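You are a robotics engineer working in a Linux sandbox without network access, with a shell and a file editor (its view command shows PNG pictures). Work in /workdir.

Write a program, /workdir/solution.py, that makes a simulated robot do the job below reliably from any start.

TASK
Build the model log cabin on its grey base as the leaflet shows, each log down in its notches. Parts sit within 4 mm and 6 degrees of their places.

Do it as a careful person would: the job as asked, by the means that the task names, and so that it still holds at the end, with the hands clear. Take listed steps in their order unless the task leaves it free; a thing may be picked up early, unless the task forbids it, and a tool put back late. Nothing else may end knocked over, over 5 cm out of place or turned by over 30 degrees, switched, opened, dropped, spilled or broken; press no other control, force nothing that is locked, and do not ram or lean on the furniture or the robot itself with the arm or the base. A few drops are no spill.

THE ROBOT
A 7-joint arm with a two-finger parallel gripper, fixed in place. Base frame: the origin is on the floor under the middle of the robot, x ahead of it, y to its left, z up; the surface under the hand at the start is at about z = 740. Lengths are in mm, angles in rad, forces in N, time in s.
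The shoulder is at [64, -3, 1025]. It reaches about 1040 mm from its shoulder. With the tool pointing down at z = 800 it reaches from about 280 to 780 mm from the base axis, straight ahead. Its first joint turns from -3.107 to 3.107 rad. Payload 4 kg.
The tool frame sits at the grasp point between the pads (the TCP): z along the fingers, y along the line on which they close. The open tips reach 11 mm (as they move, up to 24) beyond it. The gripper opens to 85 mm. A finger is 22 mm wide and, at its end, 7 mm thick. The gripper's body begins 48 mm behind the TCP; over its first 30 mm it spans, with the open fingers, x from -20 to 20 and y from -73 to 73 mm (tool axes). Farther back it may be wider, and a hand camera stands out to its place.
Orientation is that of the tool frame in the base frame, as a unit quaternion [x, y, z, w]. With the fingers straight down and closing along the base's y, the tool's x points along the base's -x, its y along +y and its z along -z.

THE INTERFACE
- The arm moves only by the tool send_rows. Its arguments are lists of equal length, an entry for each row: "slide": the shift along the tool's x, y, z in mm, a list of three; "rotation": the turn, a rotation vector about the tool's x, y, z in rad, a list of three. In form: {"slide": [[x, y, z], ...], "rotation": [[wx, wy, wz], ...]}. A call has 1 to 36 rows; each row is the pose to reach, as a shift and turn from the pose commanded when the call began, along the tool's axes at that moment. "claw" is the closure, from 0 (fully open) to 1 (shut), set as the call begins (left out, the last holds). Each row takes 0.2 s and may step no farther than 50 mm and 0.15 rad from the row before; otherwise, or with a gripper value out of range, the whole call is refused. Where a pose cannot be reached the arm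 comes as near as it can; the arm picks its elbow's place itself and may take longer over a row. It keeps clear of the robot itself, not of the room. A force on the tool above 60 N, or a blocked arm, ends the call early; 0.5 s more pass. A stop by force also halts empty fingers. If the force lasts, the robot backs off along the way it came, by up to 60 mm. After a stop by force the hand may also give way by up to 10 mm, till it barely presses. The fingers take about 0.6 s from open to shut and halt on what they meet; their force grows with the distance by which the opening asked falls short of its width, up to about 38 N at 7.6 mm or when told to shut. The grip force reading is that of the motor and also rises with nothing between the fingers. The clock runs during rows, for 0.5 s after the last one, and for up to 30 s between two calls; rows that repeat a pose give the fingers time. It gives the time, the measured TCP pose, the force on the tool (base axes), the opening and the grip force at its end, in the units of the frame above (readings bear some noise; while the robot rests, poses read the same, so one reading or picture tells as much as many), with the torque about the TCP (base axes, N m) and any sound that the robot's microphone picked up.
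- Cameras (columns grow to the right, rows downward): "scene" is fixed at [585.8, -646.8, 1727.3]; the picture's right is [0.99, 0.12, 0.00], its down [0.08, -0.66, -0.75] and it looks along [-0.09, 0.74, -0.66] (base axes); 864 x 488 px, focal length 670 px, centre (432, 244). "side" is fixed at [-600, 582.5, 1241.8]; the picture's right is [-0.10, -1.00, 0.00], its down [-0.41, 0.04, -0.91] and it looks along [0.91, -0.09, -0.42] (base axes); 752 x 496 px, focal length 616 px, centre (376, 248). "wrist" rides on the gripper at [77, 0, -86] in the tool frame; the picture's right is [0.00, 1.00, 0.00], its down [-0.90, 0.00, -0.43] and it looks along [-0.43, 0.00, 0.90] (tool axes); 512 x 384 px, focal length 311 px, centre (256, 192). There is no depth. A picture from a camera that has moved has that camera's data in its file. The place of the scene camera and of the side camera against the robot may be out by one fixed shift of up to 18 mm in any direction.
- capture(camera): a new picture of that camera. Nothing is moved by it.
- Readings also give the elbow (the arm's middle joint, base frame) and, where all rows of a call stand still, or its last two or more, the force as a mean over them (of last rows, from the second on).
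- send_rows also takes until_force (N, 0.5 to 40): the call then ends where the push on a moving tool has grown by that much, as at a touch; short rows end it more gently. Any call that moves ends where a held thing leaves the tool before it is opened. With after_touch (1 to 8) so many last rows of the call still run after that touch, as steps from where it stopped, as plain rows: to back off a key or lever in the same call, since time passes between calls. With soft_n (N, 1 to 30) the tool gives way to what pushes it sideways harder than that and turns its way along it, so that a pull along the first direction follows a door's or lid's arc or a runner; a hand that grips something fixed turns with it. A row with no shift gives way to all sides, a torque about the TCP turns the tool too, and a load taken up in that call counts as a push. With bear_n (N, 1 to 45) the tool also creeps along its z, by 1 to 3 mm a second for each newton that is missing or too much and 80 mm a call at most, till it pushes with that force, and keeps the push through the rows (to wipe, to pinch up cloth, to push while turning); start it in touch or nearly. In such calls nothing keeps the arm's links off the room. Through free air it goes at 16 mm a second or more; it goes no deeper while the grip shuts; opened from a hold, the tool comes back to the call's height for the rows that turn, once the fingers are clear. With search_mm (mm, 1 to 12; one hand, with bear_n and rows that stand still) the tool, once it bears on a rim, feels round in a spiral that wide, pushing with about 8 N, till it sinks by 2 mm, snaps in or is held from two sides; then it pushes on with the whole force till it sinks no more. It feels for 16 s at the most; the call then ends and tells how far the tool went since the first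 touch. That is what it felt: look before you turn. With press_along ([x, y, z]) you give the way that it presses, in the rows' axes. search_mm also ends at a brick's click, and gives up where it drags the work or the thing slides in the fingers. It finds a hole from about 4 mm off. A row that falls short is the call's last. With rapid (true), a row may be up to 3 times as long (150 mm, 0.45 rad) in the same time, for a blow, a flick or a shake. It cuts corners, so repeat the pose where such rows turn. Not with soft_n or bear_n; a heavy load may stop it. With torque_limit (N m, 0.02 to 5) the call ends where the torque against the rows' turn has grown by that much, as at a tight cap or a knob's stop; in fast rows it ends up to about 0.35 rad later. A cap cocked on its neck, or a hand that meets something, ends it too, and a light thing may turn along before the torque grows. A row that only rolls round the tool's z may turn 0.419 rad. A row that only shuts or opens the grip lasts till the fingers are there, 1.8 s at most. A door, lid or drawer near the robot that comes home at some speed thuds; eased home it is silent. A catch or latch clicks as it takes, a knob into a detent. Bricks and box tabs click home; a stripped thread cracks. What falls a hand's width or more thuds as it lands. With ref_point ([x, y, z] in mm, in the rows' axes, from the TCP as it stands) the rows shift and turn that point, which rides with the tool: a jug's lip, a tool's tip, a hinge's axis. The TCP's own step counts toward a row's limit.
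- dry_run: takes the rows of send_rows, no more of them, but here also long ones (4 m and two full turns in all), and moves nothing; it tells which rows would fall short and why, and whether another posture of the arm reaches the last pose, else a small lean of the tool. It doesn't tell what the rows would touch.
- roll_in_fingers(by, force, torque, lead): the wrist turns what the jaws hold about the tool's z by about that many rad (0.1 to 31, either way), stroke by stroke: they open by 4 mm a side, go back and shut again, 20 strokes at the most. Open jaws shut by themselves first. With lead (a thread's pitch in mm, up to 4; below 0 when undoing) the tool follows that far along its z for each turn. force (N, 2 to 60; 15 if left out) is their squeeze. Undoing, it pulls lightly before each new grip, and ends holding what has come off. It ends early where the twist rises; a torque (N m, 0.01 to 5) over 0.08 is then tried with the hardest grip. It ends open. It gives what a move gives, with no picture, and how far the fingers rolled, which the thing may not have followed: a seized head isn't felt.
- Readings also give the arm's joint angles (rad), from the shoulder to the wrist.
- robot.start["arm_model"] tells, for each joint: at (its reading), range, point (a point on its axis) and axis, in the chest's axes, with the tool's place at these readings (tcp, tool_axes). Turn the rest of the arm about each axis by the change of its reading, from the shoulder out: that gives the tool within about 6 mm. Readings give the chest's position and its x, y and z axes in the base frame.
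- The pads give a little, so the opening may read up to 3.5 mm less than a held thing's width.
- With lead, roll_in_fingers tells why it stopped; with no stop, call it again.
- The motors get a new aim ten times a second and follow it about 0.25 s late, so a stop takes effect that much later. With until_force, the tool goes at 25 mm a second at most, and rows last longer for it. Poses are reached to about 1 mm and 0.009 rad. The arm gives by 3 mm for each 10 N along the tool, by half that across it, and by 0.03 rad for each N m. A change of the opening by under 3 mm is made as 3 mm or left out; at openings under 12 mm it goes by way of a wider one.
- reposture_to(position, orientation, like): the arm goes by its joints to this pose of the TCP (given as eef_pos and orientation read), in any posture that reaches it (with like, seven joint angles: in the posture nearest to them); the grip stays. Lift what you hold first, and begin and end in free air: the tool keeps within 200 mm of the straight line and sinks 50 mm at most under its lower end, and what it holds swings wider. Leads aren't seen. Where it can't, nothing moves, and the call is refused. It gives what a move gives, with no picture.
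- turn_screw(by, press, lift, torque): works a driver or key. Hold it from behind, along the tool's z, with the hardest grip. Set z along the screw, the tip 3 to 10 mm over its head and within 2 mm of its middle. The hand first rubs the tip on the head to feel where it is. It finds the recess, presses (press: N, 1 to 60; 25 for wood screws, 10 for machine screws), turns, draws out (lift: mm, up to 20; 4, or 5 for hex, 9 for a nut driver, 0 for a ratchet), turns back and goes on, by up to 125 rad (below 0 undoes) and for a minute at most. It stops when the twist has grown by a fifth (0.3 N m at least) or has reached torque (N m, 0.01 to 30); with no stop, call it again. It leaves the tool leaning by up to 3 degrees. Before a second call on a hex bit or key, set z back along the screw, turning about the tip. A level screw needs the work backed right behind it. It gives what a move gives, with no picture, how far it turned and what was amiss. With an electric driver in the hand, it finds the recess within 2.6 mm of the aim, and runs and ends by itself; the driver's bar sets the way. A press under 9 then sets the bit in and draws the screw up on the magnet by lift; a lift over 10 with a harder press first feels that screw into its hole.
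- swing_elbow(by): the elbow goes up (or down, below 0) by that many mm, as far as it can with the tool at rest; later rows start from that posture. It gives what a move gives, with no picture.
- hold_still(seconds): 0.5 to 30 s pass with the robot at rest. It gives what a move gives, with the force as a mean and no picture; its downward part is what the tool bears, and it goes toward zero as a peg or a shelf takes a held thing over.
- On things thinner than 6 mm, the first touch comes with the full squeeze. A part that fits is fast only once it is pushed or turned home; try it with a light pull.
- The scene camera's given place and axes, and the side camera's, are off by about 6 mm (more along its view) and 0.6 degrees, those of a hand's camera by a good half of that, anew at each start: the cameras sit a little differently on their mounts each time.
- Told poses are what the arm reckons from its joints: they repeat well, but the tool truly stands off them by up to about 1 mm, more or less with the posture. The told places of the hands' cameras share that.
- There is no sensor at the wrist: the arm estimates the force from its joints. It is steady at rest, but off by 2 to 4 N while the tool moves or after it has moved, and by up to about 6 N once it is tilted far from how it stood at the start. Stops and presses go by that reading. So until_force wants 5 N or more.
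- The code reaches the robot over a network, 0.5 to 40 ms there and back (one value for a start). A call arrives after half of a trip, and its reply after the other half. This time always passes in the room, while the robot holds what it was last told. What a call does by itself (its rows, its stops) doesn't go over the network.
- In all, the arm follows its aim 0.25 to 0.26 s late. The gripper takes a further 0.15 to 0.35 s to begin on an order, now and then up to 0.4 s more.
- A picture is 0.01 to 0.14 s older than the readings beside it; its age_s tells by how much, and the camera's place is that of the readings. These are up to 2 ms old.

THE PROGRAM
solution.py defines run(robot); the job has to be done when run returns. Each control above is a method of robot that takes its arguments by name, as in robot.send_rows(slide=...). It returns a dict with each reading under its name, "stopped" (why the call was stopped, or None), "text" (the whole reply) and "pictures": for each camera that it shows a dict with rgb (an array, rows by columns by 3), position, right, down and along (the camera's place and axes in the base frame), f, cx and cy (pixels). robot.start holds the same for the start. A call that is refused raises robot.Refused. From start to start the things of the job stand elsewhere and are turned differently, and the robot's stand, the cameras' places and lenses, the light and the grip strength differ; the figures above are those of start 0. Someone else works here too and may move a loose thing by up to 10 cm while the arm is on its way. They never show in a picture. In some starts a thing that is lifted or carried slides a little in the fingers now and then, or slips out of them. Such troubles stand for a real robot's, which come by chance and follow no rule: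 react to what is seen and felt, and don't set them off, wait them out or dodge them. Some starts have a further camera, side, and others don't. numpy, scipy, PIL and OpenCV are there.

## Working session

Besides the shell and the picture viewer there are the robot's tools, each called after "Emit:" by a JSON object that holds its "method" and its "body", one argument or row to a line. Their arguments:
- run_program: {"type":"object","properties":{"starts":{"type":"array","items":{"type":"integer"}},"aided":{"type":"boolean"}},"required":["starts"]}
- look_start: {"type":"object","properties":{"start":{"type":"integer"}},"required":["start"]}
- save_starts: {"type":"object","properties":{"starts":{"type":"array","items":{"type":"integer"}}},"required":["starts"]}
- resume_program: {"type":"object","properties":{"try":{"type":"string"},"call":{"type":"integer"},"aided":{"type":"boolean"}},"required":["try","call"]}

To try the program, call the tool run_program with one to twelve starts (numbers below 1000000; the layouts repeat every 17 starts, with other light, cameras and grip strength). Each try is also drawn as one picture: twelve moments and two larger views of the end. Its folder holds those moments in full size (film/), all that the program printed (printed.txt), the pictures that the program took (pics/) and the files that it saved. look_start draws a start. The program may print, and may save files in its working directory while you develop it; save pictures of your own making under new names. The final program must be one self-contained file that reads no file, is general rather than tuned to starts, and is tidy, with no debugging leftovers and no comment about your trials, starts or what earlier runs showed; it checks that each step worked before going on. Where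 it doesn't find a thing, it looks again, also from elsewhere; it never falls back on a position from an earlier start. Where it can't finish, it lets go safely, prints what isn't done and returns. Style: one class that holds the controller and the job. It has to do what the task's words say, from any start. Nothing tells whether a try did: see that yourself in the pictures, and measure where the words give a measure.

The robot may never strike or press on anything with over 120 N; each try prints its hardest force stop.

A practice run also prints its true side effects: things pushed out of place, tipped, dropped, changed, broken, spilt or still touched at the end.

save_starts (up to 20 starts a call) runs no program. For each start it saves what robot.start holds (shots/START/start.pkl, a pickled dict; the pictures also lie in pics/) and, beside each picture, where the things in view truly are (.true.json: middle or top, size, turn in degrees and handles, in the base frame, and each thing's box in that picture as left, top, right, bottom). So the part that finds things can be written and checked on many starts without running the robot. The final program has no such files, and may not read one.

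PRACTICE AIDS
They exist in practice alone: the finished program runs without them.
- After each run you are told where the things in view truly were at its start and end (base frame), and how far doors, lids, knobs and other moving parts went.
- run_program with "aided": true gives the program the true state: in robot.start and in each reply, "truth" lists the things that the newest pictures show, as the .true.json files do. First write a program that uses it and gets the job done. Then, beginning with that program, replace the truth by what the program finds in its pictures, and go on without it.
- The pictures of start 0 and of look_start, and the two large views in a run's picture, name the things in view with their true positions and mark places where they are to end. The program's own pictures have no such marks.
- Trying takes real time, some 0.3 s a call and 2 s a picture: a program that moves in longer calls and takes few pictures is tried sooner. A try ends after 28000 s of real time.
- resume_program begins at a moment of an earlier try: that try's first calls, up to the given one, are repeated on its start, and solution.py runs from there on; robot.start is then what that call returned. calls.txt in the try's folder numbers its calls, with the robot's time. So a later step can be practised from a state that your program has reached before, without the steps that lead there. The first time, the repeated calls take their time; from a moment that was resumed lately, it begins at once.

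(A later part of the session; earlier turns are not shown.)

```bash
cd /workdir && cat src/d_motion.py src/e_look.py
```

```text
# ---------------------------------------------------------------- the job

class Unfinished(Exception):
    """The job can't go on."""


class CabinBuilder:
    """Moves the arm, keeps track of the parts and builds the cabin."""

    def __init__(self, robot):
        self.robot, self.reading = robot, robot.start
        joints = np.array(robot.start['arm_model']['point'])
        self.shoulder = np.array(robot.start['chest position']) + (*joints[0, :2], joints[1, 2])
        self.lens, self.bias = np.eye(4), np.zeros(3)
        self.tint, self.outline, self.bearings, self.level = None, None, None, TABLE
        self.things, self.lost, self.slots = [], [], leaflet_slots()
        self.base, self.held, self.shaken = None, None, False
        self.take_in(robot.start['pictures']['wrist'])
        self.aim, self.adrift = self.tool(), False

    # ------------------------------------------------------------ moving

    def tool(self):
        return pose(self.reading['eef_pos'] + self.bias, Rotation.from_quat(self.reading['orientation']).as_rotvec())

    def send(self, poses, opening=None, touching=False, **options):
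        """Runs through the poses, keeping track of the commanded one. Returns why the arm stopped early, or None."""
        if opening is not None:
            options['claw'] = float(np.interp(opening, OPENINGS, CLAWS))
        for first in range(0, len(poses), 36):
            rows = poses[first:first + 36]
            steps = np.array([twist(inv(self.aim) @ T) for T in rows])
            self.reading = self.robot.send_rows(slide=steps[:, :3].tolist(), rotation=steps[:, 3:].tolist(), **options)
            if self.reading['stopped']:
                self.aim, self.adrift = self.tool(), True
                return self.reading['stopped']
            self.aim = rows[-1]
            if not touching:
                miss = twist(inv(self.aim) @ self.tool())
                self.adrift = self.adrift or norm(miss[:3]) > 3 or norm(miss[3:]) > 0.04
                self.aim, self.adrift = self.aim @ untwist(miss * (1 if self.adrift else 0.15)), False
        return None

    def feel(self, corners, step, force=8):
        """Goes slowly through the corners till the tool meets something."""
        return self.send(self.path(corners, step), touching=True, until_force=force)

    def fingers(self, opening):
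        self.send([self.aim] * 2, opening, touching=True)

    def rise(self, height):
        return self.send(self.path([flat(0, 0, height) @ self.aim], 20))

    def polar(self, T):
        """Radius, bearing and height of a tool pose, with its turn and its lean against that bearing."""
        x, y = T[:2, 3] - self.shoulder[:2]
        local = turned(z=-np.arctan2(y, x))[:3, :3] @ T[:3, :3]
        lean = np.cross((0, 0, -1), local[:, 2])
        lean *= np.arctan2(norm(lean), -local[2, 2]) / max(norm(lean), 1e-9)
        return np.r_[np.hypot(x, y), np.arctan2(y, x), T[2, 3], yaw_of(turned(*-lean)[:3, :3] @ local), lean[:2]]

    def cartesian(self, polar):
        radius, bearing, height, turn, *lean = polar
        return flat(*self.shoulder[:2], height, bearing) @ pose((radius, 0, 0), (*lean, 0)) @ turned(z=turn) @ DOWN

    def bearing(self, point):
        return np.arctan2(*(point[:2] - self.shoulder[:2])[::-1])

    def on_table(self, radius, bearing):
        return np.r_[self.shoulder[:2], self.level] + radius * heading(bearing)

    def posture(self, T):
        """For tool poses: how far the wrist is from the shoulder, and about how it is bent and rolled."""
        wrist = T[..., :3, 3] - HAND * T[..., :3, 2] - self.shoulder
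        span = norm(wrist)[..., None]
        out = wrist / span
        up = (0, 0, 1) - out * out[..., 2:]
        cosine = np.clip((span ** 2 + FOREARM ** 2 - UPPER_ARM ** 2) / (2 * span * FOREARM), -1, 1)
        forearm = out * cosine - up / norm(up)[..., None] * np.sqrt(1 - cosine ** 2)
        x, y, z = np.moveaxis((forearm[..., None] * T[..., :3, :3]).sum(-2), -1, 0)
        return span[..., 0], np.arccos(np.clip(z, -1, 1)), np.abs(np.arctan2(y, x))

    def strain(self, T):
        """What tool poses cost the arm; infinite where it can't take them."""
        span, bend, roll = self.posture(T)
        cost = 0.1 * roll + ramp(roll, 2.2, 2.7) + 0.5 * ramp(span, SPAN - 20, SPAN) + ramp(-bend, -0.5, -0.25)
        return np.where((span < SPAN) & (span > 300) & (bend > 0.25) & (bend < 1.95) & (roll < 2.7), cost, np.inf)

    def within_reach(self, T):
        """The tool pose, drawn toward the shoulder if it lies too far."""
        wrist = T[:3, 3] - HAND * T[:3, 2] - self.shoulder
        most = np.sqrt(max((SPAN + 2) ** 2 - wrist[2] ** 2, 0))
        return flat(*(wrist[:2] * min(0, most / norm(wrist[:2]) - 1)), 0) @ T

    def path(self, corners, step=40.0, pause=True):
        """Rows from the present aim through the corners, on arcs round the robot."""
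        rows = [self.aim]
        for corner in corners:
            start = self.polar(rows[-1])
            change = self.polar(corner) - start
            length = norm(change[:3] * (1, start[0] + max(change[0], 0), 1))
            angle = abs(change[1] + change[3]) + norm(change[4:]) + 0.6 * abs(change[1])
            shares = np.linspace(0, 1, int(max(length / step, angle / 0.13)) + 2)[1:]
            rows += [self.within_reach(self.cartesian(start + change * share)) for share in shares]
            rows += rows[-1:] * pause
        return rows[1:]

    def others(self, *parts):
        """All known things but these and the one in the hand."""
        parts += (self.held.part,) if self.held else ()
        return [x for x in self.things if all(x is not part for part in parts)]

    def bodies(self, T, opening=0):
        """The hand at a tool pose and what it holds, as solids with their poses."""
        hand = [(hand_shape(round(max(opening, self.reading['opening']))), T)]
        return hand + [(self.held.part.shape, T @ self.held.seat)] if self.held else hand

    def height(self, T):
        """How far the hand and what it holds are above the table."""
        return min(lowest(*body) for body in self.bodies(T)) - self.level

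    def clearance(self, T, most, opening=0):
        """The least distance of the hand and what it holds from all things; the leaflet gets a wider berth."""
        things = self.others()
        sheet = [x for x in things if x.kind == 'leaflet']
        for body in self.bodies(T, opening):
            most = min(gap(*body, things, most), gap(*body, sheet, most + 12) - 12)
        return most

    def lowered(self, rows):
        """The rows, each as low as the things below allow."""
        drops = np.zeros(len(rows))
        for i, T in enumerate(rows):
            while self.height(T) - drops[i] >= 45 and self.clearance(flat(0, 0, -drops[i] - 10) @ T, 18) >= 17:
                drops[i] += 10
        return [flat(0, 0, -drop) @ T for drop, T in zip(minimum_filter1d(drops, 3), rows)]

    def travel(self, end, opening=None):
        """Goes to a pose over and round all known things; a part is carried low. Returns why it stopped, or None."""
        most, best = -np.inf, None
        ways = itertools.product((35, 50, 65, 85, 110, 140, 180, 230), (0, 70, 140, 220))
        for height, inward in sorted(ways, key=lambda way: way[0] + way[1] / 5):
            height = height if self.held else max(height, 70)
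            corners = [flat(0, 0, max(0, height - self.height(T))) @ T for T in (self.aim, end)]
            if inward:
                limit = max(max(self.polar(T)[0] for T in corners) - inward, 400)
                corners[1:1] = [self.cartesian(np.minimum(self.polar(T), (limit, *[np.inf] * 5))) for T in corners]
            rows = self.path(corners, 25, False)[len(self.path(corners[:1], 25, False)) - 1:]
            room = 18.0
            for T in rows[1:]:
                room = self.clearance(T, room, opening or 0)
                if room < min(most, 15):
                    break
            if room > most + 1:
                most, best = room, (corners, rows)
            if room >= 15:
                break
        corners, rows = best
        if not self.held:
            if opening and self.clearance(self.aim, 5, opening) < 5:
                self.send(self.path(corners[:1]))
            return self.send(self.path(corners + [end]), opening)
        rows = self.lowered(rows)
        return self.send(self.path([rows[0], *rows, rows[-1], end, end], 30, False))

    # ------------------------------------------------------------ looking

    def take_in(self, picture):
        view = make_view(picture, self.reading['opening'], self.lens)
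        self.bias = view.hand.T[:3, 3] - self.reading['eef_pos']
        if self.tint is not None:
            view.colours = colours(view, self.tint)
        return view

    def look(self):
        return self.take_in(self.robot.capture(camera='wrist')['pictures']['wrist'])

    def viewpoint(self, target, distance, turn=0.0, tilt=0.0, aside=0.0):
        """The tool pose from which the camera sees the target in its middle; with no tilts, from straight above."""
        return (flat(*target, self.bearing(target) + turn) @ turned(aside, tilt) @ pose((0, 0, distance))
                @ DOWN @ turned(z=PI / 2) @ inv(MOUNT))

    def look_from(self, ways):
        """A list with the view from the first of the tool poses that the arm can take with room to spare."""
        for T in ways:
            if np.isfinite(self.strain(T)) and self.clearance(T, 30, 85) > 25:
                return [] if self.travel(T, 85) else [self.look()]
        return []

    def look_round(self, target, distance=280):
        """Views of a spot from four sides."""
        views = []
        for tilt, aside in ((0.35, 0), (0, 0.38), (-0.35, 0), (0, -0.38)):
            views += self.look_from(self.viewpoint(target, distance + more, 0, tilt + lean, aside)
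                                    for lean in both_ways(0, 0.15, 0.3, 0.45, 0.6, 0.8) for more in (0, 70))
        return views

    def work_bearings(self):
        """Between which bearings the scene camera shows brown things at the table's height."""
        picture = self.robot.capture(camera='scene')['pictures']['scene']
        tones = np.log(np.asarray(picture['rgb'], np.float32) + 10)
        brown = (tones[..., 0] - tones[..., 1] > 0.3) & (tones[..., 1] - tones[..., 2] > 0.3)
        row, column = np.nonzero(cv2.erode(brown.astype(np.uint8), np.ones((2, 2))))
        rays = picture['along'] + (np.outer(column - picture['cx'], picture['right'])
                                   + np.outer(row - picture['cy'], picture['down'])) / picture['f']
        spots = picture['position'] + rays * (TABLE + 15 - picture['position'][2]) / rays[:, 2:] - self.shoulder
        spots = spots[(norm(spots[:, :2]) > 280) & (norm(spots[:, :2]) < 950)]
        if len(spots) < 200:
            return self.polar(self.aim)[1] + np.array([-1.3, 1.3])
        return np.percentile(np.arctan2(spots[:, 1], spots[:, 0]), (1, 99))

    def survey(self, margin=0.0, radii=(490, 730)):
        """Views from above, on arcs over the table."""
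        low, high = self.bearings + (-margin, margin)
        bearings = np.linspace(low, high, int((high - low) / 0.3) + 2)
        if self.polar(self.aim)[1] > bearings.mean():
            bearings = bearings[::-1]
        self.send(self.path([flat(0, 0, max(0, TABLE + 320 - self.aim[2, 3])) @ self.aim]), 85)
        views = []
        for radius in radii:
            for bearing in bearings:
                self.send(self.path([self.viewpoint(self.on_table(radius, bearing), 430)]))
                views.append(self.look())
            bearings = bearings[::-1]
        return views

    def find_table(self, views):
        """Takes the table's tint and outline from the views."""
        self.tint = table_tint(views)
        for view in views:
            view.colours = colours(view, self.tint)
        plan = make_plan(views, [], self.level)
        bare = cv2.blur((plan_view(plan, ODD, 0) < -0.2) * 1.0, (15, 15)) > 0.8
        _, labels, stats, _ = cv2.connectedComponentsWithStats(bare.astype(np.uint8))
        if len(stats) < 2:
            raise Unfinished('no table is to be seen')
        cells = np.argwhere(labels == 1 + stats[1:, cv2.CC_STAT_AREA].argmax())[:, ::-1]
        self.outline = cv2.convexHull((plan.corner + cells * plan.step).astype(np.float32))[:, 0]

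    def inside(self, point):
        """How far a point lies within the table's edge."""
        return cv2.pointPolygonTest(self.outline, (float(point[0]), float(point[1])), True)

    def missing(self, kind):
        return KINDS[kind].count - sum(x.kind == kind for x in self.things)

    def judge(self, views, part):
        """How well edges and colours bear out that a part is where it is thought to be."""
        others = self.others(part)
        return agreement(views, part, others)[0] * max(contrast(views, part, others), 0)

    def detect(self, views, kinds, fallen=False):
        """Adds the missing parts that the views show, standing on the table or in any way that they may have fallen."""
        for kind in filter(self.missing, kinds):
            sort, others, found = KINDS[kind], self.others(), []
            plan, loose = make_plan(views, others, self.level), fallen and bool(sort.rests)
            spread = play(kind, 4) * (1 if loose else (0.75, 0.75, 0.12, 0, 0, 1))
            turns = [way.turn for way in sort.rests if way.cost != 4] if loose else [turned()]
            for turn in turns[:1] if len(sort.twins) > 1 else turns:
                for T in candidates(kind, turn, plan, self.outline, 2 * self.missing(kind) + 8, loose):
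                    near = sorted(views, key=lambda view: norm(view.eye[:2, 3] - T[:2, 3]))[:6]
                    for twin in sort.twins[:len(sort.twins) if loose else 1]:
                        part = thing(kind, T @ twin)
                        fit(near, [part], others, spread, rounds=1 + loose)
                        found.append((self.judge(near, part), part))
            for score, part in sorted(found, key=lambda pair: -pair[0]):
                if self.missing(kind) and score > sort.least and gap(part.shape, part.T, self.others()) > -3:
                    part.twins = sort.twins if loose else sort.twins[sort.twins[:, 2, 2] > 0.9]
                    part.votes = np.zeros(len(part.twins))
                    self.things.append(part)
                    self.tell_apart(views, part)
                    self.note('found', part, score, part.T[:3, 3], part.T[2, :3])

    def seat_camera(self, views):
        """Looks at the base from several sides and works out how the camera really sits on the hand."""
        close = []
        for turn, distance in ((-1.9, 250), (-1.0, 300), (0, 230), (1.0, 260), (1.9, 290)):
            close += self.look_from(self.viewpoint(self.base.T[:3, 3], distance, turn * share, tilt)
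                                    for share in (1, 0.8, 0.6) for tilt in (0.45, 0.3, 0.15, 0.6, 0))
        useful = close + sorted(views, key=lambda view: norm(view.eye[:2, 3] - self.base.T[:2, 3]))[:5]
        for _ in range(2):
            self.lens = calibrate(useful, self.base, self.lens)
            for view in views + close:
                view.eye = view.told @ self.lens
        self.level = self.base.T[2, 3]
        return close

    def take_stock(self):
        """Finds the table, the base and all parts, and calibrates the wrist camera."""
        self.bearings = self.work_bearings()
        views = []
        for margin, radii in ((0, (490, 730)), (0.5, (430, 600, 770))):
            views += self.survey(margin, radii)
            self.find_table(views)
            self.detect(views, ('base', 'leaflet', 'roof'))
            if not self.missing('base'):
                break
        else:
            raise Unfinished('the base is not to be found')
        self.base = next(x for x in self.things if x.kind == 'base')
        views += self.seat_camera(views)
        self.things, self.base.place = [self.base], np.eye(4)
        self.detect(views, KINDS)

    # ------------------------------------------------------------ keeping track

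    def cabin(self):
        return [x for x in self.things if x.place is not None]

    def loose(self, kind=None):
        return [x for x in self.others() if x.place is None and x.kind != 'leaflet' and kind in (None, x.kind)]

    def built(self, step):
        return [slot for slot in self.slots if slot.step == step and slot.part]

    def next_slot(self):
        return next((slot for slot in self.slots if not slot.part), None)

    def by_cabin(self, part):
        return gap(part.shape, resting(part.kind, part.T, self.level), self.cabin(), 40) < 40

    def forget(self, part):
        """Gives up a part's pose; it will be looked for round there."""
        self.things = [x for x in self.things if x is not part]
        self.lost.append(part)

    def tell_apart(self, views, part):
        """Keeps, of the poses that look nearly the same, the one that all views so far bear out best."""
        if len(part.twins) > 1:
            others, rivals = self.others(part), [thing(part.kind, part.T @ twin) for twin in part.twins]
            for rival in rivals:
                fit(views, [rival], others, play(part.kind, 1), rounds=0)
            part.votes += [evidence(views, [rival], others) for rival in rivals]
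            best = part.votes.argmax()
            if apart(part.T, rivals[best].T)[1] > 0.4:
                part.T, part.twins = rivals[best].T, inv(part.twins[best]) @ part.twins

    def confirm(self, views, part):
        """Refits a loose part; tells whether it is still there, or None if the views don't show enough of it."""
        others, before = self.others(part), part.T
        if agreement(views, part, others)[1] < 0.3 * len(part.shape.points):
            return None
        fit(views, [part], others, np.array([2, 2, 0.5, 0.004, 0.004, 2.5 / part.shape.radius]), flat(*part.T[:3, 3]))
        self.tell_apart(views, part)
        if self.judge(views, part) < 0.7 * KINDS[part.kind].least:
            part.T = before
            return False
        return True

    def review(self, views):
        """Checks the loose parts against new views, and forgets those that are gone."""
        for part in self.loose():
            if self.confirm(views, part) is False:
                self.forget(part)

    def search(self, views):
        """Looks in the views for what is missing, in the next place on the cabin and anywhere else."""
        self.review(views)
        slot = self.next_slot()
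        if slot and self.missing(slot.kind):
            self.adopt(views, thing(slot.kind, self.goal(slot)), slot)
        self.detect(views, KINDS, fallen=True)

    def find_missing(self):
        """Looks for parts that aren't where they were: first round their last places, then everywhere."""
        for _ in range(5):
            self.lost = [x for x in self.lost if self.missing(x.kind)]
            if self.lost:
                part = self.lost.pop()
                height = max([x.T[2, 3] for x in self.cabin()]) if self.by_cabin(part) else self.level
                self.search(self.look_round(np.r_[part.T[:2, 3], (height + self.level) / 2 + 10]))
        for margin, radii in ((0.15, (430, 600, 770)), (0.5, (400, 520, 680))):
            if any(self.missing(slot.kind) for slot in self.slots):
                self.search(self.survey(margin, radii))
        self.lost = []

    def see_held(self, view, roll=0.0):
        """Measures how the part sits in the fingers, and takes it out of the view."""
        part, tool = self.held.part, view.hand.T
        part.T = tool @ self.held.taken
        refit([view], [part], self.others() + [view.hand], (0.8, 0.5, 0.3, 0.015, 0.004, 0.005),
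              (1 + 5 * abs(tool[2, 0]), 0.6, 6, 0.04 + roll, 0.07, 0.01),
              tool @ pose((0, 0, finger_tip(self.reading['opening']) - 8)))
        self.held.seat = inv(tool) @ part.T
        self.note(' held', agreement([view], part, self.others() + [view.hand])[0], twist(inv(self.held.taken) @ self.held.seat))
        if roll or apart(self.held.taken, self.held.seat)[0] > 4:
            self.held.taken = self.held.seat
        view.open = view.open * (cv2.dilate(silhouette(view, [part]), np.ones((7, 7))) == 0)

    def see_cabin(self, views, step=0):
        """Measures where the cabin stands, and where the parts of one step sit on it."""
        cabin, others = self.cabin(), self.others()
        upright = flat(*self.base.T[:2, 3], self.level, yaw_of(self.base.T))
        for part in cabin:
            part.T = upright @ part.place
        if sum(len(edges.pixel) for edges in all_edges(views, cabin, others)) > 150:
            refit(views, cabin, others, (0.7, 0.7, 0.5, 0.002, 0.002, 0.004), (2, 2, 0.6, 0.002, 0.002, 0.015), upright)
        self.note(' cabin', twist(inv(upright) @ self.base.T), *agreement(views, self.base, others))
        for part in (slot.part for slot in self.built(step)):
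            fit(views, [part], others, play(part.kind, 0.4) * (1, 1, 0, 0, 0, 1), rounds=0)
            part.place = inv(self.base.T) @ part.T

    def goal(self, slot):
        """Where a part belongs: at its place, drawn a little toward the parts below where these sit off theirs."""
        below = self.built(slot.step - 1)
        if slot.kind == 'chimney':
            return self.base.T @ below[0].part.place @ inv(below[0].meant) @ slot.place
        wire, rows, offsets = apply(slot.place, shape_of(slot.kind).wire), [np.diag([0.1, 0.1, 10])], [np.zeros(3)]
        for lower in below:
            touch = wire[depth(lower.part.shape, apply(inv(lower.place), wire)) > -2.5]
            if len(touch):
                x, y = touch.mean(0)[:2] - slot.place[:2, 3]
                rows.append([(1, 0, -y), (0, 1, x)])
                offsets.append((apply(lower.part.place @ inv(lower.meant), touch) - touch).mean(0)[:2])
        pull = 0.4 * np.linalg.lstsq(np.vstack(rows), np.concatenate(offsets), rcond=None)[0]
        x, y, yaw = np.clip(pull, (-1, -1, -0.012), (1, 1, 0.012))
        return self.base.T @ flat(x, y, 0) @ slot.place @ turned(z=yaw)

    def sits(self, views, part, slot):
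        """Measures a part on the cabin, and tells whether it is down in a place."""
        others, goal = self.others(part), self.goal(slot)
        start = min((goal @ A for A in KINDS[part.kind].alike), key=lambda T: apart(T, part.T)[1])
        seen = thing(part.kind, start)
        refit(views, [seen], others, play(part.kind, 1), play(part.kind, 3), start)
        error = apply(seen.T, part.shape.corners) - apply(start, part.shape.corners)
        score = agreement(views, seen, others)[0]
        self.note('sits', part, score, twist(inv(start) @ seen.T), np.abs(error[:, 2]).max())
        if score < KINDS[part.kind].least or np.abs(error[:, 2]).max() > 2.8 or norm(error.mean(0)) > 2.8:
            return False
        seen.T = start
        fit(views, [seen], others, play(part.kind, 1.5) * (1, 1, 0, 0, 0, 1), flat(*start[:3, 3]))
        part.T, part.place = seen.T, inv(self.base.T) @ seen.T
        slot.meant = slot.place @ inv(goal) @ start
        return apart(start, seen.T)[1] < 0.07

    def adopt(self, views, part, slot):
        """Makes a part that sits in a place part of the cabin. Tells whether it does."""
        self.see_cabin(views)
        if self.sits(views, part, slot):
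            slot.part, self.things = part, self.others(part) + [part]
        else:
            part.place = None
        return slot.part is part

    def inspect(self):
        """Looks at the cabin from all round; uppermost parts that have left their places are given up."""
        top = max(x.T[2, 3] for x in self.cabin())
        views = self.look_round(np.r_[self.base.T[:2, 3], top], 250)
        self.see_cabin(views)
        self.shaken = False
        for slot in self.slots[::-1]:
            part = slot.part
            if part and gap(part.shape, flat(0, 0, 6) @ part.T, self.others(part)) > -2:
                if not self.sits(views, part, slot):
                    slot.part, self.shaken = None, True
                    self.forget(part)
```

```bash
cd /workdir && cat src/f_plan.py src/g_job.py src/z_run.py
```

```text
    # ------------------------------------------------------------ planning

    def room(self, tool, width, things):
        """How widely the fingers may open round a part at a tool pose, and what tight quarters cost there."""
        for spare in (10, 7, 5):
            hand = hand_shape(width + spare)
            free = lowest(hand, tool) - self.level + 2.5
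            free = 8.0 if free > 3 else free
            for back in (0, 25, 50):
                free = gap(hand, tool @ pose((0, 0, -back)), things, free) if free > -1.5 else free
            if free > 1.5:
                break
        return width + spare, 0.15 * (10 - spare) + np.interp(free, (-1.5, 0.5, 1.5, 4), (8, 3, 0.8, 0), left=np.inf)

    def ways_down(self, kind, goal):
        """The poses in which a part may be let go at a goal, with their costs."""
        sort = KINDS[kind]
        rolls = both_ways(*np.arange(0, sort.slack + 0.01, 0.04))
        return (np.array([flat(0, 0, 11 * abs(roll)) @ goal @ turned(roll) @ A for roll in rolls for A in sort.alike]),
                np.repeat(10 * np.abs(rolls), len(sort.alike)))

    def way_costs(self, kind, ways, held):
        """What each way down (columns) costs the arm with each grip (rows)."""
        tools = ways[0] @ held[:, None]
        above = flat(0, 0, KINDS[kind].lead + 4) @ tools
        return ways[1] + np.maximum(self.strain(tools), self.strain(above)) + too_flat(tools)

    def set_down(self, part, held, width, goal):
        """The best way to let a part go at a goal with a given grip, or None."""
        ways, best, limit = self.ways_down(part.kind, goal), None, np.inf
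        costs = self.way_costs(part.kind, ways, held[None])[0]
        for i in np.argsort(costs):
            if not costs[i] < limit:
                break
            opening, tight = self.room(ways[0][i] @ held, width, self.others(part))
            if costs[i] + tight < limit:
                limit = costs[i] + tight
                best = Record(cost=limit, against=inv(goal) @ ways[0][i], opening=opening)
        return best

    def choose_grip(self, parts, goal, limit=np.inf):
        """The best grip that takes one of the parts and sets it down at a goal, or else on the table; or None."""
        best = None
        for part in parts:
            table, alike = grips(part.kind), KINDS[part.kind].alike
            tools = part.T @ alike[:, None] @ table.take
            first = table.cost + self.strain(tools) + too_flat(tools)
            if goal is None:
                total = first + table.aside
            else:
                total = first + self.way_costs(part.kind, self.ways_down(part.kind, goal), table.held).min(1)
            for turn, i in zip(*np.unravel_index(np.argsort(total, axis=None)[:1000], total.shape)):
                if not total[turn, i] < limit - 0.1:
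                    break
                width = int(table.width[i])
                opening, cost = self.room(tools[turn, i], width, self.others(part))
                if total[turn, i] + cost < limit:
                    down = Record(cost=table.aside[i]) if goal is None else self.set_down(part, table.held[i], width, goal)
                    if down and first[turn, i] + cost + down.cost < limit:
                        limit = first[turn, i] + cost + down.cost
                        best = Record(part=part, cost=limit, width=width, opening=opening,
                                      take=alike[turn] @ table.take[i], held=alike[turn] @ table.held[i])
            limit -= 0.4 * bool(best and best.part is part)
        return best

    def free_spot(self):
        """Where near the hand the held part may be left: as upright as may be, in the clear and in easy reach."""
        part, held, others = self.held.part, inv(self.held.seat), self.others()
        lying = lay_down(part.kind, held, self.held.width)[0]
        rim = np.linspace(self.outline, np.roll(self.outline, 1, 0), 60).reshape(-1, 2)
        taken = cKDTree(np.vstack([rim] + [apply(x.T, x.shape.wire)[:, :2] for x in others]))
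        spots = [self.on_table(radius, bearing) for radius in range(420, 681, 26)
                 for bearing in np.arange(self.bearings[0] - 0.2, self.bearings[1] + 0.2, 0.05)]
        poses = np.array([flat(*spot, yaw) @ lying for spot in spots if self.inside(spot) > 40
                          for yaw in np.arange(0, 2 * PI, PI / 6)])
        points = part.shape.wire[::1 + len(part.shape.wire) // 30]
        clear = taken.query(points @ poses[:, :2, :3].swapaxes(1, 2) + poses[:, None, :2, 3])[0].min(1)
        costs = (self.strain(poses @ held) + 5 * ramp(-clear, -50, -10) + norm(poses[:, :2, 3] - self.aim[:2, 3]) / 300
                 + np.abs(norm(poses[:, :2, 3] - self.shoulder[:2]) - 540) / 200)
        for T in poses[np.argsort(costs)[:min(500, np.isfinite(costs).sum())]]:
            opening, tight = self.room(T @ held, self.held.width, others)
            if gap(part.shape, T, others) > 10 and np.isfinite(tight) and self.clearance(T @ held, 8) > 7:
                return T, opening
        raise Unfinished(f'there is no free spot for the {part.kind}')

    def plan_shove(self, part):
        """A stroke that slides a part to where it can be grasped: the tool's start, its way and the opening."""
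        others, start, bearing = self.others(part), part.T, self.bearing(part.T[:3, 3])
        corners, tight = apply(start, part.shape.corners), min(gap(part.shape, start, others), 4) - 1
        angles = [bearing + PI + off for off in both_ways(0, 0.4)] + [yaw_of(start) + k * PI / 2 for k in range(4)]
        for length, angle in itertools.product((70, 120, 170), angles):
            way = heading(angle)
            track = [flat(*(way * s)) for s in range(0, length + 1, 10)]
            if (min(map(self.inside, corners + way * length)) < 5
                    or any(gap(part.shape, shifted @ start, others) < tight for shifted in track)):
                continue
            part.T = track[-1] @ start
            easy, part.T = self.choose_grip([part], None, 3 if abs(start[2, 2]) > 0.9 else 11), start
            opening = int(np.clip(np.ptp(corners @ heading(angle + PI / 2)) - 40, 0, 50))
            hand, heights = hand_shape(opening), (3, max(corners[:, 2].max() - self.level - 13, 3))
            for height, lean, flip in itertools.product(heights, (0, 0.3, 0.55, 0.7, 0.85), (0, PI)) if easy else ():
                T = flat(*start[:2, 3], 0, bearing) @ turned(y=-lean) @ turned(z=angle - bearing + flip) @ DOWN
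                T = flat(0, 0, self.level + height - lowest(hand, T)) @ T
                while gap(hand, T, [part]) < 4 or (T[:3, 3] - start[:3, 3]) @ way > -15:
                    T = flat(*(-2 * way)) @ T
                if (np.isfinite(self.strain(np.array([T, flat(0, 0, 20) @ T, track[-1] @ T]))).all()
                        and all(gap(hand, shifted @ T, others) > 2 for shifted in track)):
                    return T, way * length, opening
        return None

    # ------------------------------------------------------------ handling

    def holding(self):
        """Whether the fingers still have the part; if not, it is given up for lost and the hand is drawn up."""
        if self.reading['opening'] > self.held.width - 5:
            return True
        part = self.held.part
        part.T, self.held = self.tool() @ self.held.seat, None
        self.shaken = self.shaken or self.by_cabin(part)
        self.forget(part)
        self.rise(70)
        return False

    def pick(self, grip):
        """Takes a part and lifts it. Tells whether it is in the hand."""
        part = grip.part
        planned = part.T @ grip.take
        if self.travel(planned @ pose((0, 0, -70)), grip.opening):
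            return False
        self.review([self.look()])
        tool, above = part.T @ grip.take, self.aim
        if self.lost or apart(tool, planned)[0] > 5 or apart(tool, planned)[1] > 0.2:
            return False
        self.send(self.path([tool @ pose((0, 0, -55))]))
        self.feel([tool], 10)
        short = -(inv(tool) @ self.tool())[2, 3]
        if short < 3.5:
            if self.adrift:
                self.send(self.path([self.tool() @ pose((0, 0, -2))]))
            self.fingers(0)
        if short >= 3.5 or abs(self.reading['opening'] - grip.width) > 4.5:
            self.fingers(grip.opening)
            self.send(self.path([above]))
            self.forget(part)
            return False
        seat = inv(grip.held @ untwist(twist(inv(tool) @ self.tool()) * (1, 0, 1, 0, 1, 0)))
        self.held = Record(part=part, width=grip.width, seat=seat, taken=seat)
        self.rise(35)
        if self.holding():
            self.see_held(self.look(), apart(grip.held, grip.take)[1])
        return self.held is not None

    def release(self, opening):
        """Lets go, backs away and returns the view from there."""
        self.held.part.T, self.held = self.tool() @ self.held.seat, None
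        self.fingers(opening)
        self.send(self.path([self.aim @ pose((0, 0, -25)), self.aim @ pose((0, 0, -70))], 20))
        return self.look()

    def put(self, slot):
        """Sets the held part down in a place, with fresh looks on the way; where it sticks, a little beside."""
        part, lead = self.held.part, KINDS[slot.kind].lead
        pattern = [(0, 0), (1, 0), (-1, 0), (0, 1), (0, -1), (1, 1), (-1, -1), (1, -1), (-1, 1), (2, 0), (-2, 0)]
        moves = [(0, 0, lead + 25)] + [(1.1 * x, 1.1 * y, z) for x, y in pattern for z in (lead + 3, 0)]
        for x, y, height in moves:
            way = self.set_down(part, inv(self.held.seat), self.held.width, self.goal(slot))
            if not way:
                return
            target = self.goal(slot) @ flat(x, y, 0) @ way.against
            tool = target @ inv(self.held.seat)
            if height > lead + 3:
                self.travel(flat(0, 0, height) @ tool)
            elif height:
                clear = flat(0, 0, max(0, height + target[2, 3] - (self.aim @ self.held.seat)[2, 3])) @ self.aim
                self.send(self.path([clear, flat(0, 0, height) @ tool], 15))
            else:
                self.feel([flat(0, 0, lead + 1.5) @ tool, tool], 5)
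            if not self.holding():
                return
            view = self.look()
            self.see_held(view)
            if height:
                self.see_cabin([view], slot.step - 1)
                continue
            high = (apply(part.T, part.shape.corners) - apply(target, part.shape.corners))[:, 2]
            self.note(' down', x, y, self.tool()[2, 3] - tool[2, 3], high.mean(), high.max())
            if self.tool()[2, 3] - tool[2, 3] < 1.5 or (high.mean() < 3 and high.max() < 4.8):
                if not self.adopt([self.release(way.opening)], part, slot):
                    self.forget(part)
                return
        self.rise(lead + 20)
        self.shaken = True

    def put_aside(self):
        """Sets the held part down on a free spot of the table."""
        part = self.held.part
        spot, opening = self.free_spot()
        self.travel(flat(0, 0, 20) @ spot @ inv(self.held.seat))
        if self.holding():
            self.see_held(self.look())
            self.feel([spot @ inv(self.held.seat)], 8)
        if self.held and self.holding():
            view = self.release(opening)
            part.T = resting(part.kind, spot, self.level)
            part.twins = KINDS[part.kind].twins
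            part.votes = np.zeros(len(part.twins))
            if not self.confirm([view], part):
                self.forget(part)

    def shove(self, part):
        """Slides a part that can't be grasped to where it can. Tells whether there was a way."""
        stroke = self.plan_shove(part)
        if stroke:
            start, way, opening = stroke
            if not self.travel(flat(0, 0, 20) @ start, opening) and not self.feel([start], 8):
                self.feel([flat(*way) @ start], 10, 15)
            part.T = flat(*(self.aim[:2, 3] - start[:2, 3]), 0) @ part.T
            self.send(self.path([flat(*(-5 * way / norm(way))) @ self.aim]))
            self.rise(40)
            self.forget(part)
        return bool(stroke)

    def in_the_way(self):
        """The uppermost loose part that lies on the cabin or on another part, or None."""
        strays = [x for x in self.loose() if x.T[2, 3] > resting(x.kind, x.T, self.level)[2, 3] + 4
                  or 0.06 < abs(x.T[2, 0]) < 0.99]
        strays = [x for x in strays if gap(x.shape, x.T, self.others(x)) < 4]
        return max(strays, key=lambda x: x.T[2, 3], default=None)

    def work_on(self, slot):
        """Makes one move toward filling a place: puts a part there, or first where it can be taken better."""
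        stray, goal = self.in_the_way(), self.goal(slot)
        parts = [stray] if stray else sorted(self.loose(slot.kind), key=lambda x: norm(x.T[:2, 3] - goal[:2, 3]))
        if not parts:
            raise Unfinished(f'no {slot.kind} is to be found')
        direct = parts[0].kind == slot.kind and self.choose_grip(parts, goal, 4 + 2 * slot.tries)
        grip = direct or self.choose_grip(parts, None)
        self.note('grip', parts[0], bool(direct), grip and grip.cost, grip and apart(grip.take, grip.held)[1], grip and grip.opening)
        if not grip:
            if not any(map(self.shove, parts)):
                raise Unfinished(f'the {parts[0].kind} cannot be grasped')
        elif self.pick(grip):
            if direct and apart(inv(grip.held), self.held.seat)[0] < 9:
                self.put(slot)
            if self.held and self.holding():
                self.put_aside()

    def let_go(self):
        """Leaves what the hand holds on whatever is below, and takes the hand clear."""
        if self.held:
            self.feel([flat(0, 0, -self.height(self.aim)) @ self.aim], 10)
            self.release(self.held.width + 8)
        self.rise(60)

    def build(self):
        try:
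            self.take_stock()
            while slot := self.next_slot():
                slot.tries += 1
                if slot.tries > 14:
                    raise Unfinished(f'the {slot.kind} does not go into its place')
                self.find_missing()
                if self.shaken:
                    self.inspect()
                elif slot is self.next_slot():
                    self.work_on(slot)
            print('The cabin is built.')
        except (Unfinished, self.robot.Refused) as why:
            left = [f'{slot.kind} (step {slot.step})' for slot in self.slots if not slot.part]
            print(f'Not finished: {why}. Not in place: {", ".join(left)}.')
        self.let_go()


def run(robot):
    CabinBuilder(robot).build()
```

```bash
cd /workdir && cat build.sh dev/dbg.py dev/rp.py dev/s.sh dev/ev.sh; ls runs | tail -20; ls runs/010_start9 | head
```

```text
#!/bin/bash
cd /workdir
if [ -n "$1" ]; then cat src/[a-y]_*.py "$@" > solution.py; else cat src/[a-z]_*.py | grep -v 'self\.note(' > solution.py; fi
python -m py_compile solution.py && wc -l solution.py


import pickle, time, sys, traceback
np.set_printoptions(suppress=True, precision=2, linewidth=200)
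class Spy:
    def __init__(s, r): s.r=r; s.start=r.start; s.Refused=r.Refused; s.n=0; s.log=[]
    def __getattr__(s, name):
        def call(**k):
            o=getattr(s.r,name)(**k); s.n+=1; s.log.append((name,k,o)); return o
        return call
class Dbg(CabinBuilder):
    f=None
    def out(self,*a):
        if Dbg.f is None: Dbg.f=open('log.txt','w'); Dbg.t0=time.time(); Dbg.states=[]
        print(f'{self.robot.n} {time.time()-Dbg.t0:.0f}s',*[round(float(x),2) if isinstance(x,(float,np.floating)) else x for x in a],file=Dbg.f,flush=True)
    def state(self,tag):
        import copy
        Dbg.states.append(dict(n=self.robot.n,tag=tag,lens=self.lens,tint=self.tint,level=self.level,outline=self.outline,opening=self.reading['opening'],bearings=self.bearings,
            things=[(x.kind,x.T,bool(self.held) and x is self.held.part,x.place) for x in self.things],seat=self.held.seat if self.held else None,width=self.held.width if self.held else None,
            slots=[(next((i for i,x in enumerate(self.things) if x is s.part),None),getattr(s,'meant',None)) for s in self.slots]))
    def note(self,tag,*a):
        a=[x.kind if hasattr(x,'kind') else (x*[1,1,1,57.3,57.3,57.3] if isinstance(x,np.ndarray) and x.shape==(6,) else x) for x in a]
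        self.out(tag,*a); self.state(tag)
    def send(self, poses, opening=None, touching=False, **k):
        r=super().send(poses, opening, touching, **k); e=twist(inv(poses[-1])@self.tool())*[1,1,1,57.3,57.3,57.3]
        if r or norm(e[:3])>2.5 or opening==0: self.out('   send',r and r[:45],'err',e,'F',self.reading['ft_force'],'open',self.reading['opening'])
        snd=[l for l in self.reading['text'].splitlines() if 'sound' in l or 'heard' in l]
        if snd: self.out('   ',*snd)
        return r
    def confirm(self,views,part):
        T=part.T; r=super().confirm(views,part)
        if r is False or r and (apart(T,part.T)[0]>1.5 or apart(T,part.T)[1]>.05): self.note(' confirm',part,r,part.T[:3,3],twist(inv(T)@part.T),self.judge(views,part))
        return r
    def search(self,views):
        self.note('SEARCH',len(views),[k for k in KINDS if self.missing(k)]); super().search(views); self.note('searched',[k for k in KINDS if self.missing(k)])
    def forget(self,part):
        self.note('FORGET',part,part.T[:3,3]); super().forget(part)
    def put_aside(self):
        self.note('ASIDE'); return super().put_aside()
    def inspect(self):
        self.note('INSPECT'); return super().inspect()
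    def shove(self,part):
        self.note('SHOVE'); return super().shove(part)
def run(robot):
    spy=Spy(robot); b=Dbg(spy); b.out('start')
    try: b.build()
    finally:
        b.state('end'); b.out('end',twist(b.lens)*[1,1,1,1e3,1e3,1e3],b.level,b.reading['t'],[s.kind for s in b.slots if not s.part][:1])
        pickle.dump((robot.start,spy.log,Dbg.states),open('trace.pkl','wb'))
from lib import *
class Trace:
    def __init__(s,run):
        s.start,s.log,s.states=pickle.load(open(sorted(glob.glob(f'/workdir/runs/{run}*/trace.pkl'))[0],'rb'))
    def state(s,n,tag=None,first=False):
        c=[x for x in s.states if x['n']<=n and (tag is None or x['tag'].strip()==tag)]
        if first: c=[x for x in c if x['n']==c[-1]['n']]; return c[0]
        return c[-1]
    def reading(s,n):
        for name,k,o in s.log[:n][::-1]:
            if 'opening' in o and name!='capture': return o
        return s.start
    def view(s,n,st=None):
        st=st or s.state(n); name,k,o=s.log[n-1]; assert name=='capture',name
        p=o['pictures']['wrist']; v=make_view(p,s.reading(n)['opening'],st['lens']); v.rgb=p['rgb']; v.colours=colours(v,st['tint']); return v
    def things(s,st):
        L=[]
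        for k,T,h,p in st['things']:
            t=thing(k,T); t.held=h; t.place=p; L.append(t)
        return L
    def builder(s,n,st=None):
        st=st or s.state(n); b=CabinBuilder(Record(start=s.start)); b.lens,b.tint,b.level,b.outline=st['lens'],st['tint'],st['level'],st['outline']
        b.things=s.things(st); b.base=next(x for x in b.things if x.kind=='base'); b.reading=s.reading(n); b.aim=b.tool()
        h=[x for x in b.things if x.held]
        if h: b.held=Record(part=h[0],seat=st['seat'],taken=st['seat'],width=st.get('width') or 22)
        b.bearings=st.get('bearings')
        for sl,(i,m) in zip(b.slots,st.get('slots',[])): sl.part=None if i is None else b.things[i]; sl.meant=m
        return b
    def draw(s,n,k=1.25,st=None):
        st=st or s.state(n); v=s.view(n,st); L=s.things(st)
        im=drawv(v,v.rgb,L,L,k); cv2.putText(im,str(n),(5,18),0,.6,(255,255,0),2); return im
if __name__=='__main__':
    t=Trace(sys.argv[1]); ims=[t.draw(int(n),float(sys.argv[2])) for n in sys.argv[3:]]
    c=2 if len(ims)>1 else 1
    while len(ims)%c: ims.append(ims[0]*0)
    cv2.imwrite('/workdir/tmp/o.png',np.vstack([np.hstack(ims[i:i+c]) for i in range(0,len(ims),c)])[...,::-1])
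#!/bin/bash
# s.sh run from to : compact log
awk -v a=$2 -v b=$3 '$1>=a && $1<=b' /workdir/runs/$1*/log.txt | grep -vE "${4:-  alt}" | sed -E 's/ [0-9]+s / /; s/ +/ /g; s/\[ /[/g' | cut -c1-${W:-120}
#!/bin/bash
# ev.sh run [from to]: unusual events only
awk -v a=${2:-0} -v b=${3:-99999} '$1>=a && $1<=b' /workdir/runs/$1/log.txt | awk '/ found /&&$1<45{next} / sits /{ if (!last) next } {last=($0~/SEARCH|INSPECT|sits/)} /FORGET|SEARCH|searched|found|ASIDE|INSPECT|SHOVE|stopped|sits|end |DROP|grip .* False/||(/ down /&&!/down 0.0 0.0/){print}' | sed -E 's/ [0-9]+s / /; s/ +/ /g; s/\[ /[/g; s/send stopped in row/stop/' | cut -c1-${W:-100}
006_start6
006_start8
006_start9
007_start6
008_start0
008_start1
008_start2
008_start3
009_start0
009_start1
009_start10
009_start4
009_start5
009_start7
009_start8
009_start9
010_start0
010_start7
010_start8
010_start9
calls.txt
film
film.png
log.txt
pics
printed.txt
solution.py
trace.pkl
```

```bash
cd /workdir && sed -i 's/|sits|end |DROP/|sits| end |DROP/' dev/ev.sh && dev/ev.sh 010_start9 | head -70
```

```text
158 stop 3: the held thing left the too err [0.43 0.07 -0.43 0.04 -0.11 -0.06] F [0.8, -1.5, -1.0] o
158 FORGET cross log [192.04 664.23 785.74]
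167 SEARCH 4 ['cross log']
167 found cross log 0.62 [183.05 673.17 751.83] [-0.01 0.72 0.69]
167 searched []
212 stop 4: the force on the tool chang err [0.49 -2.46 -14.15 0.28 -0.05 0.15] F [-2.3, -1.3, 1.3] 
217 down 1.1 0.0 2.88 6.02 6.94
221 down -1.1 0.0 3.07 4.02 4.87
224 stop 5: the force on the tool chang err [-0.16 0.05 -3.98 -0.15 0.31 0.08] F [-1.2, -1.5, -0.1] 
225 down 0.0 1.1 4.14 4.24 4.38
229 down 0.0 -1.1 0.01 -0.02 0.13
255 FORGET cross log [183.47 673.16 751.81]
263 SEARCH 4 ['cross log']
263 searched []
267 stop 7: the force on the tool chang err [0.66 -0.97 -5.31 -0.08 -0.06 0.11] F [-1.2, -1.0, 0.4] 
269 FORGET cross log [117.5 657.17 750.43]
277 SEARCH 4 ['cross log']
277 found cross log 0.57 [182.27 674.96 750.8 ] [0. -0.01 1. ]
277 searched []
281 stop 7: the force on the tool chang err [0.88 -0.09 -10.13 0.06 0.45 0.01] F [-0.5, -0.5, -0.7] 
283 FORGET cross log [182.66 675.32 750.73]
291 SEARCH 4 ['cross log']
291 found cross log 0.56 [182.19 675.06 751.22] [0. -0.01 1. ]
291 searched []
295 stop 7: the force on the tool chang err [0.19 -0.92 -8.97 0.42 -0.01 0.1 ] F [-2.1, -0.7, 0.8] o
297 FORGET cross log [182.88 675.63 751.14]
305 SEARCH 4 ['cross log']
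305 found cross log 0.57 [182.29 675.12 750.9 ] [0. -0.01 1. ]
305 searched []
309 stop 7: the force on the tool chang err [0.6 -0.22 -6.26 0.09 0.05 -0.26] F [-0.4, -1.0, -1.5] o
311 FORGET cross log [182.97 675.6 750.87]
319 SEARCH 4 ['cross log']
319 found cross log 0.57 [182.29 675.16 750.86] [-0. -0. 1.]
319 searched []
359 stop 3: the held thing left the too err [-0.21 -0.71 0.18 -0.03 0.14 -0.05] F [-1.3, -0.3, 0.2] 
359 FORGET long log [647.47 227.81 785.55]
368 SEARCH 4 ['long log']
368 found long log 0.4 [645.58 228.5 751.15] [-0. 0.01 1. ]
368 searched []
402 down 1.1 0.0 2.7 3.6 4.8
406 down -1.1 0.0 4.5 4.45 5.82
410 down 0.0 1.1 3.61 5.93 6.77
414 down 0.0 -1.1 1.33 1.85 2.82
433 FORGET gable [565.29 419.62 832.24]
441 SEARCH 4 ['gable']
441 searched []
492 end [-1.6 1.09 -14.23 -6.65 -1.8 3.33] 739.01 870.1 []
```

```bash
cd /workdir && W=150 dev/s.sh 010_start9 200 345 | head -90
```

```text
200 cabin [-0.09 -0.09 0.2 -0.01 0. -0.01] 0.51 291.87
200 sits short log 0.48 [-0.06 0.07 0.08 -0.09 0.05 0.24] 0.13
200 grip short log True 0.84 0.0 32
205 send None err [-1.79 -0.12 0. -0. -0.01 0.2 ] F [-1.3, -1.4, 1.0] open 22.0
207 held 0.44 [0.02 0.02 -0.02 -0.12 0. -0.1 ]
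208 send None err [0.09 2.52 -0.21 0.15 0.03 0.08] F [-0.7, -1.5, 0.5] open 22.0
209 held 0.47 [-0.14 0.11 0.03 -0.09 -0.01 -0.06]
209 cabin [0.32 0.11 0.19 -0.03 0.06 -0.11] 0.53 292.47
210 send None err [-2.01 -1.64 -6.94 0.53 -0.29 -0.11] F [-2.1, -3.2, 10.9] open 22.0
211 held 0.44 [0.16 0.26 1.05 -0.53 2.8 -0.04]
211 cabin [0.07 0.16 -0.34 -0.02 0.09 -0.03] 0.46 272.35
212 send stopped in row 4: the force on the tool chang err [0.49 -2.46 -14.15 0.28 -0.05 0.15] F [-2.3, -1.3, 1.3] open 22.0
213 held 0.28 [-0.09 0.12 0.01 -0. -0. 0.01]
213 down 0.0 0.0 13.97 13.2 14.78
214 send None err [0.4 -2.01 -3.73 0.32 0.22 -0.07] F [-0.9, -0.3, 6.0] open 22.0
215 held 0.2 [-0.12 0.12 0.01 -0.02 -0. 0.01]
215 cabin [0.23 -0.01 0.13 -0.01 0.01 -0.02] 0.44 259.83
216 send None err [-3.25 -1.25 -2.98 0.37 -0.26 -0.19] F [-1.0, 1.9, 9.9] open 22.0
217 held 0.45 [0.11 0.17 3.37 -0.46 0.91 -0.06]
217 down 1.1 0.0 2.88 6.02 6.94
218 send None err [-0.34 1.58 3.1 -0.11 -0.41 0.09] F [1.5, -0.1, 3.0] open 22.0
219 held 0.51 [-0.18 0.18 3.43 -0.41 0.52 -0.03]
219 cabin [0.08 -0.11 -0.08 -0.02 0.01 0.01] 0.44 235.54
220 send None err [0.38 -0.27 -3.3 -0.03 0.34 0.22] F [-1.4, -2.7, 7.4] open 22.0
221 held 0.51 [0.03 0.19 4.15 -0.53 -0.83 -0.08]
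221 down -1.1 0.0 3.07 4.02 4.87
223 held 0.45 [0.01 0.04 0.01 -0.01 0. -0.02]
223 cabin [-1.01 0.1 0.1 -0. 0.01 -0.05] 0.47 243.17
224 send stopped in row 5: the force on the tool chang err [-0.16 0.05 -3.98 -0.15 0.31 0.08] F [-1.2, -1.5, -0.1] open 22.0
225 held 0.41 [-0.15 0.03 0.02 0.04 -0.01 -0.03]
225 down 0.0 1.1 4.14 4.24 4.38
227 held 0.4 [-0.14 -0.02 0.03 0.01 -0.01 -0.05]
227 cabin [0.44 0.13 -0.11 -0. 0.05 0.06] 0.5 242.89
229 held 0.46 [-0.19 0.01 0.06 0.05 0. -0.03]
229 down 0.0 -1.1 0.01 -0.02 0.13
232 cabin [-0.28 -0.29 -0.05 -0.01 -0.01 -0.01] 0.51 381.39
232 sits short log 0.5 [0.05 0.18 -0.02 0.33 -0.14 0.01] 0.17
232 grip long log True 0.38 0.0 32
237 send None err [0.14 0.01 -0.24 -0.33 0.08 -0.04] F [-0.2, -1.2, 2.1] open 22.0
239 held 0.61 [-0.11 -0.18 -0.06 0.03 -0.02 0.01]
241 held 0.57 [0.03 -0.04 -0. -0. 0.01 -0.02]
241 cabin [0.09 0.01 0.23 0.06 -0.03 -0.01] 0.4 201.25
243 held 0.58 [0.01 -0.02 -0. 0. 0.01 -0.05]
243 cabin [0.11 0. 0.34 -0. -0.02 0.02] 0.4 141.32
245 held 0.55 [0.02 -0.01 -0. 0. 0.01 -0.05]
245 down 0.0 0.0 0.62 0.62 0.85
248 cabin [-0.05 -0.03 0.42 0.04 -0.01 -0.03] 0.4 243.71
248 sits long log 0.47 [-0.18 0.12 0.21 0.89 0.09 0.14] 0.53
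248 grip cross log True 2.42 0.0 29
251 send None err [-1.97 2.19 -0.18 -0.09 -0.1 0.06] F [-0.3, -1.0, -0.8] open 28.9
252 send None err [-2. 1.88 0.64 -0.19 -0.15 -0.05] F [0.3, -0.7, -0.5] open 28.9
253 send None err [0.8 0.7 -8.83 0.19 0.13 -0.08] F [-0.1, -0.8, 6.7] open 0.0
254 send None err [0.67 0.7 -8.94 0.19 0.13 -0.08] F [-0.7, 0.3, -1.8] open 30.0
255 send None err [-1.98 1.62 -0.77 0.15 -0. -0.03] F [-1.2, -1.4, -1.3] open 30.0
255 FORGET cross log [183.47 673.16 751.81]
256 send None err [-2.3 1.29 0.03 -0.18 -0.2 0.01] F [-1.1, -0.8, -0.1] open 84.7
258 send None err [-2.22 1.46 -1.75 0.12 0.02 0.01] F [-1.1, -1.4, -0.7] open 84.7
260 send None err [2.47 -2.83 1.54 -0.11 -0.1 0.18] F [-0.2, -1.2, -1.4] open 84.7
262 send None err [0.03 2.02 2. 0.05 0.31 -0.09] F [-0.8, -1.9, -0.8] open 84.7
263 SEARCH 4 ['cross log']
263 cabin [0.13 0.06 0.1 -0. 0. -0.01] 0.28 150.8
263 sits cross log 0.62 [0. -0.03 0.06 -0. 0.02 0.01] 0.08
263 searched []
263 grip cross log True 0.08 0.0 32
264 send None err [1.99 3.84 0.78 -0.22 0.26 -0.3 ] F [-0.7, -0.6, -0.1] open 31.9
266 send None err [-3.57 -1.78 -0.31 0.16 -0.33 0.37] F [-0.3, -1.2, -0.6] open 31.9
267 send stopped in row 7: the force on the tool chang err [0.66 -0.97 -5.31 -0.08 -0.06 0.11] F [-1.2, -1.0, 0.4] open 31.9
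269 FORGET cross log [117.5 657.17 750.43]
276 send None err [1.68 1.52 1.89 0.01 0.13 -0.15] F [0.6, -1.0, 0.8] open 85.1
277 SEARCH 4 ['cross log']
277 cabin [0. 0. 0. 0. 0. -0.] 0.25 71.89
277 sits cross log 0.0 [0. 0. 0. 0. 0. -0.] 0.0
277 found cross log 0.57 [182.27 674.96 750.8 ] [0. -0.01 1. ]
277 searched []
277 grip cross log True 0.06 0.0 32
278 send None err [3.19 2.32 0.57 0.1 -0.15 -0.15] F [-1.9, -1.0, -0.5] open 32.3
280 send None err [-4.04 -2.52 -0.45 -0.05 0.15 -0.14] F [-1.0, -1.7, 0.1] open 32.3
281 send stopped in row 7: the force on the tool chang err [0.88 -0.09 -10.13 0.06 0.45 0.01] F [-0.5, -0.5, -0.7] open 32.3
283 FORGET cross log [182.66 675.32 750.73]
288 send None err [2.1 -1.53 1.91 -0.05 0.06 -0.04] F [-0.4, -1.0, -0.7] open 85.1
291 SEARCH 4 ['cross log']
291 cabin [-0.03 -0.02 0.11 -0.01 0. -0. ] 0.28 137.6
291 sits cross log 0.0 [0. 0. 0. -0. 0. -0.] 0.0
291 found cross log 0.56 [182.19 675.06 751.22] [0. -0.01 1. ]
291 searched []
291 grip cross log True 0.06 0.0 32
292 send None err [0.95 4.77 0.74 -0.14 -0.15 -0.01] F [-2.6, 0.1, -0.3] open 32.3
294 send None err [-3.17 -2.46 -0.49 -0.15 -0.15 0.1 ] F [-0.7, -0.7, -1.2] open 32.3
295 send stopped in row 7: the force on the tool chang err [0.19 -0.92 -8.97 0.42 -0.01 0.1 ] F [-2.1, -0.7, 0.8] open 32.3
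297 FORGET cross log [182.88 675.63 751.14]
```

```bash
cd /workdir && W=150 dev/s.sh 010_start9 420 445 | head -40; sed -n 205,230p runs/010_start9/calls.txt | cut -c1-200
```

```text
420 send None err [-2.78 -4.22 0.5 0.03 0.18 -0.37] F [-1.9, -2.5, 0.1] open 24.3
422 send None err [-0.31 0.68 0.82 -0.04 0.25 0.56] F [-2.8, -0.8, 1.5] open 12.2
424 held 0.62 [-0.12 -0.39 -0.02 -1.31 -0.69 -0.14]
426 held 0.47 [-0.27 -0.42 0.41 -0.95 0.08 -0.11]
426 cabin [-0.18 0.07 0.29 0.05 0.01 -0.03] 0.44 328.34
427 send None err [-4.34 1.65 -1.31 0.24 0.15 0.26] F [-2.2, -1.0, -0.8] open 12.2
428 held 0.49 [-0.41 -0.44 0.53 -0.95 0.07 -0.09]
428 cabin [-0.06 -0.05 0.15 0.03 0.01 0.02] 0.51 302.55
430 held 0.54 [-0.98 -0.36 1.36 -0.77 -0. -0.14]
430 down 0.0 0.0 1.27 2.1 2.61
433 cabin [-0.07 0.03 0.32 0.04 -0.01 -0.01] 0.47 333.18
433 sits gable 0.49 [-0.84 0.63 3.06 -0.34 -0.15 0.01] 3.32
433 FORGET gable [565.29 419.62 832.24]
438 send None err [1.54 -2.58 2.42 -0.01 -0.42 -0.17] F [-1.1, -1.2, -0.8] open 85.1
440 send None err [1.25 2.26 0.8 0.02 0.2 0.34] F [-0.3, -0.7, 0.5] open 85.1
441 SEARCH 4 ['gable']
441 cabin [-0.1 -0.34 0.64 0.07 0.05 0.04] 0.46 1543.71
441 sits gable 0.49 [-0.51 -0.82 0.64 -0.89 0.1 0.04] 0.95
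441 searched []
441 grip beam True 0.47 0.0 22
442 send None err [-3.77 -0.27 1.22 -0.37 -0.18 0.08] F [-1.1, -1.5, 0.7] open 22.0
205 367.0 s send_rows
206 368.1 s send_rows
207 368.1 s capture
208 375.3 s send_rows
209 375.4 s capture
210 377.2 s send_rows
211 377.3 s capture
212 379.1 s send_rows
213 379.1 s capture
214 380.5 s send_rows
215 380.5 s capture
216 382.7 s send_rows
217 382.7 s capture
218 384.1 s send_rows
219 384.1 s capture
220 386.1 s send_rows
221 386.2 s capture
222 387.8 s send_rows
223 387.8 s capture
224 389.8 s send_rows
225 389.8 s capture
226 391.3 s send_rows
227 391.4 s capture
228 393.2 s send_rows
229 393.3 s capture
230 394.7 s send_rows
```

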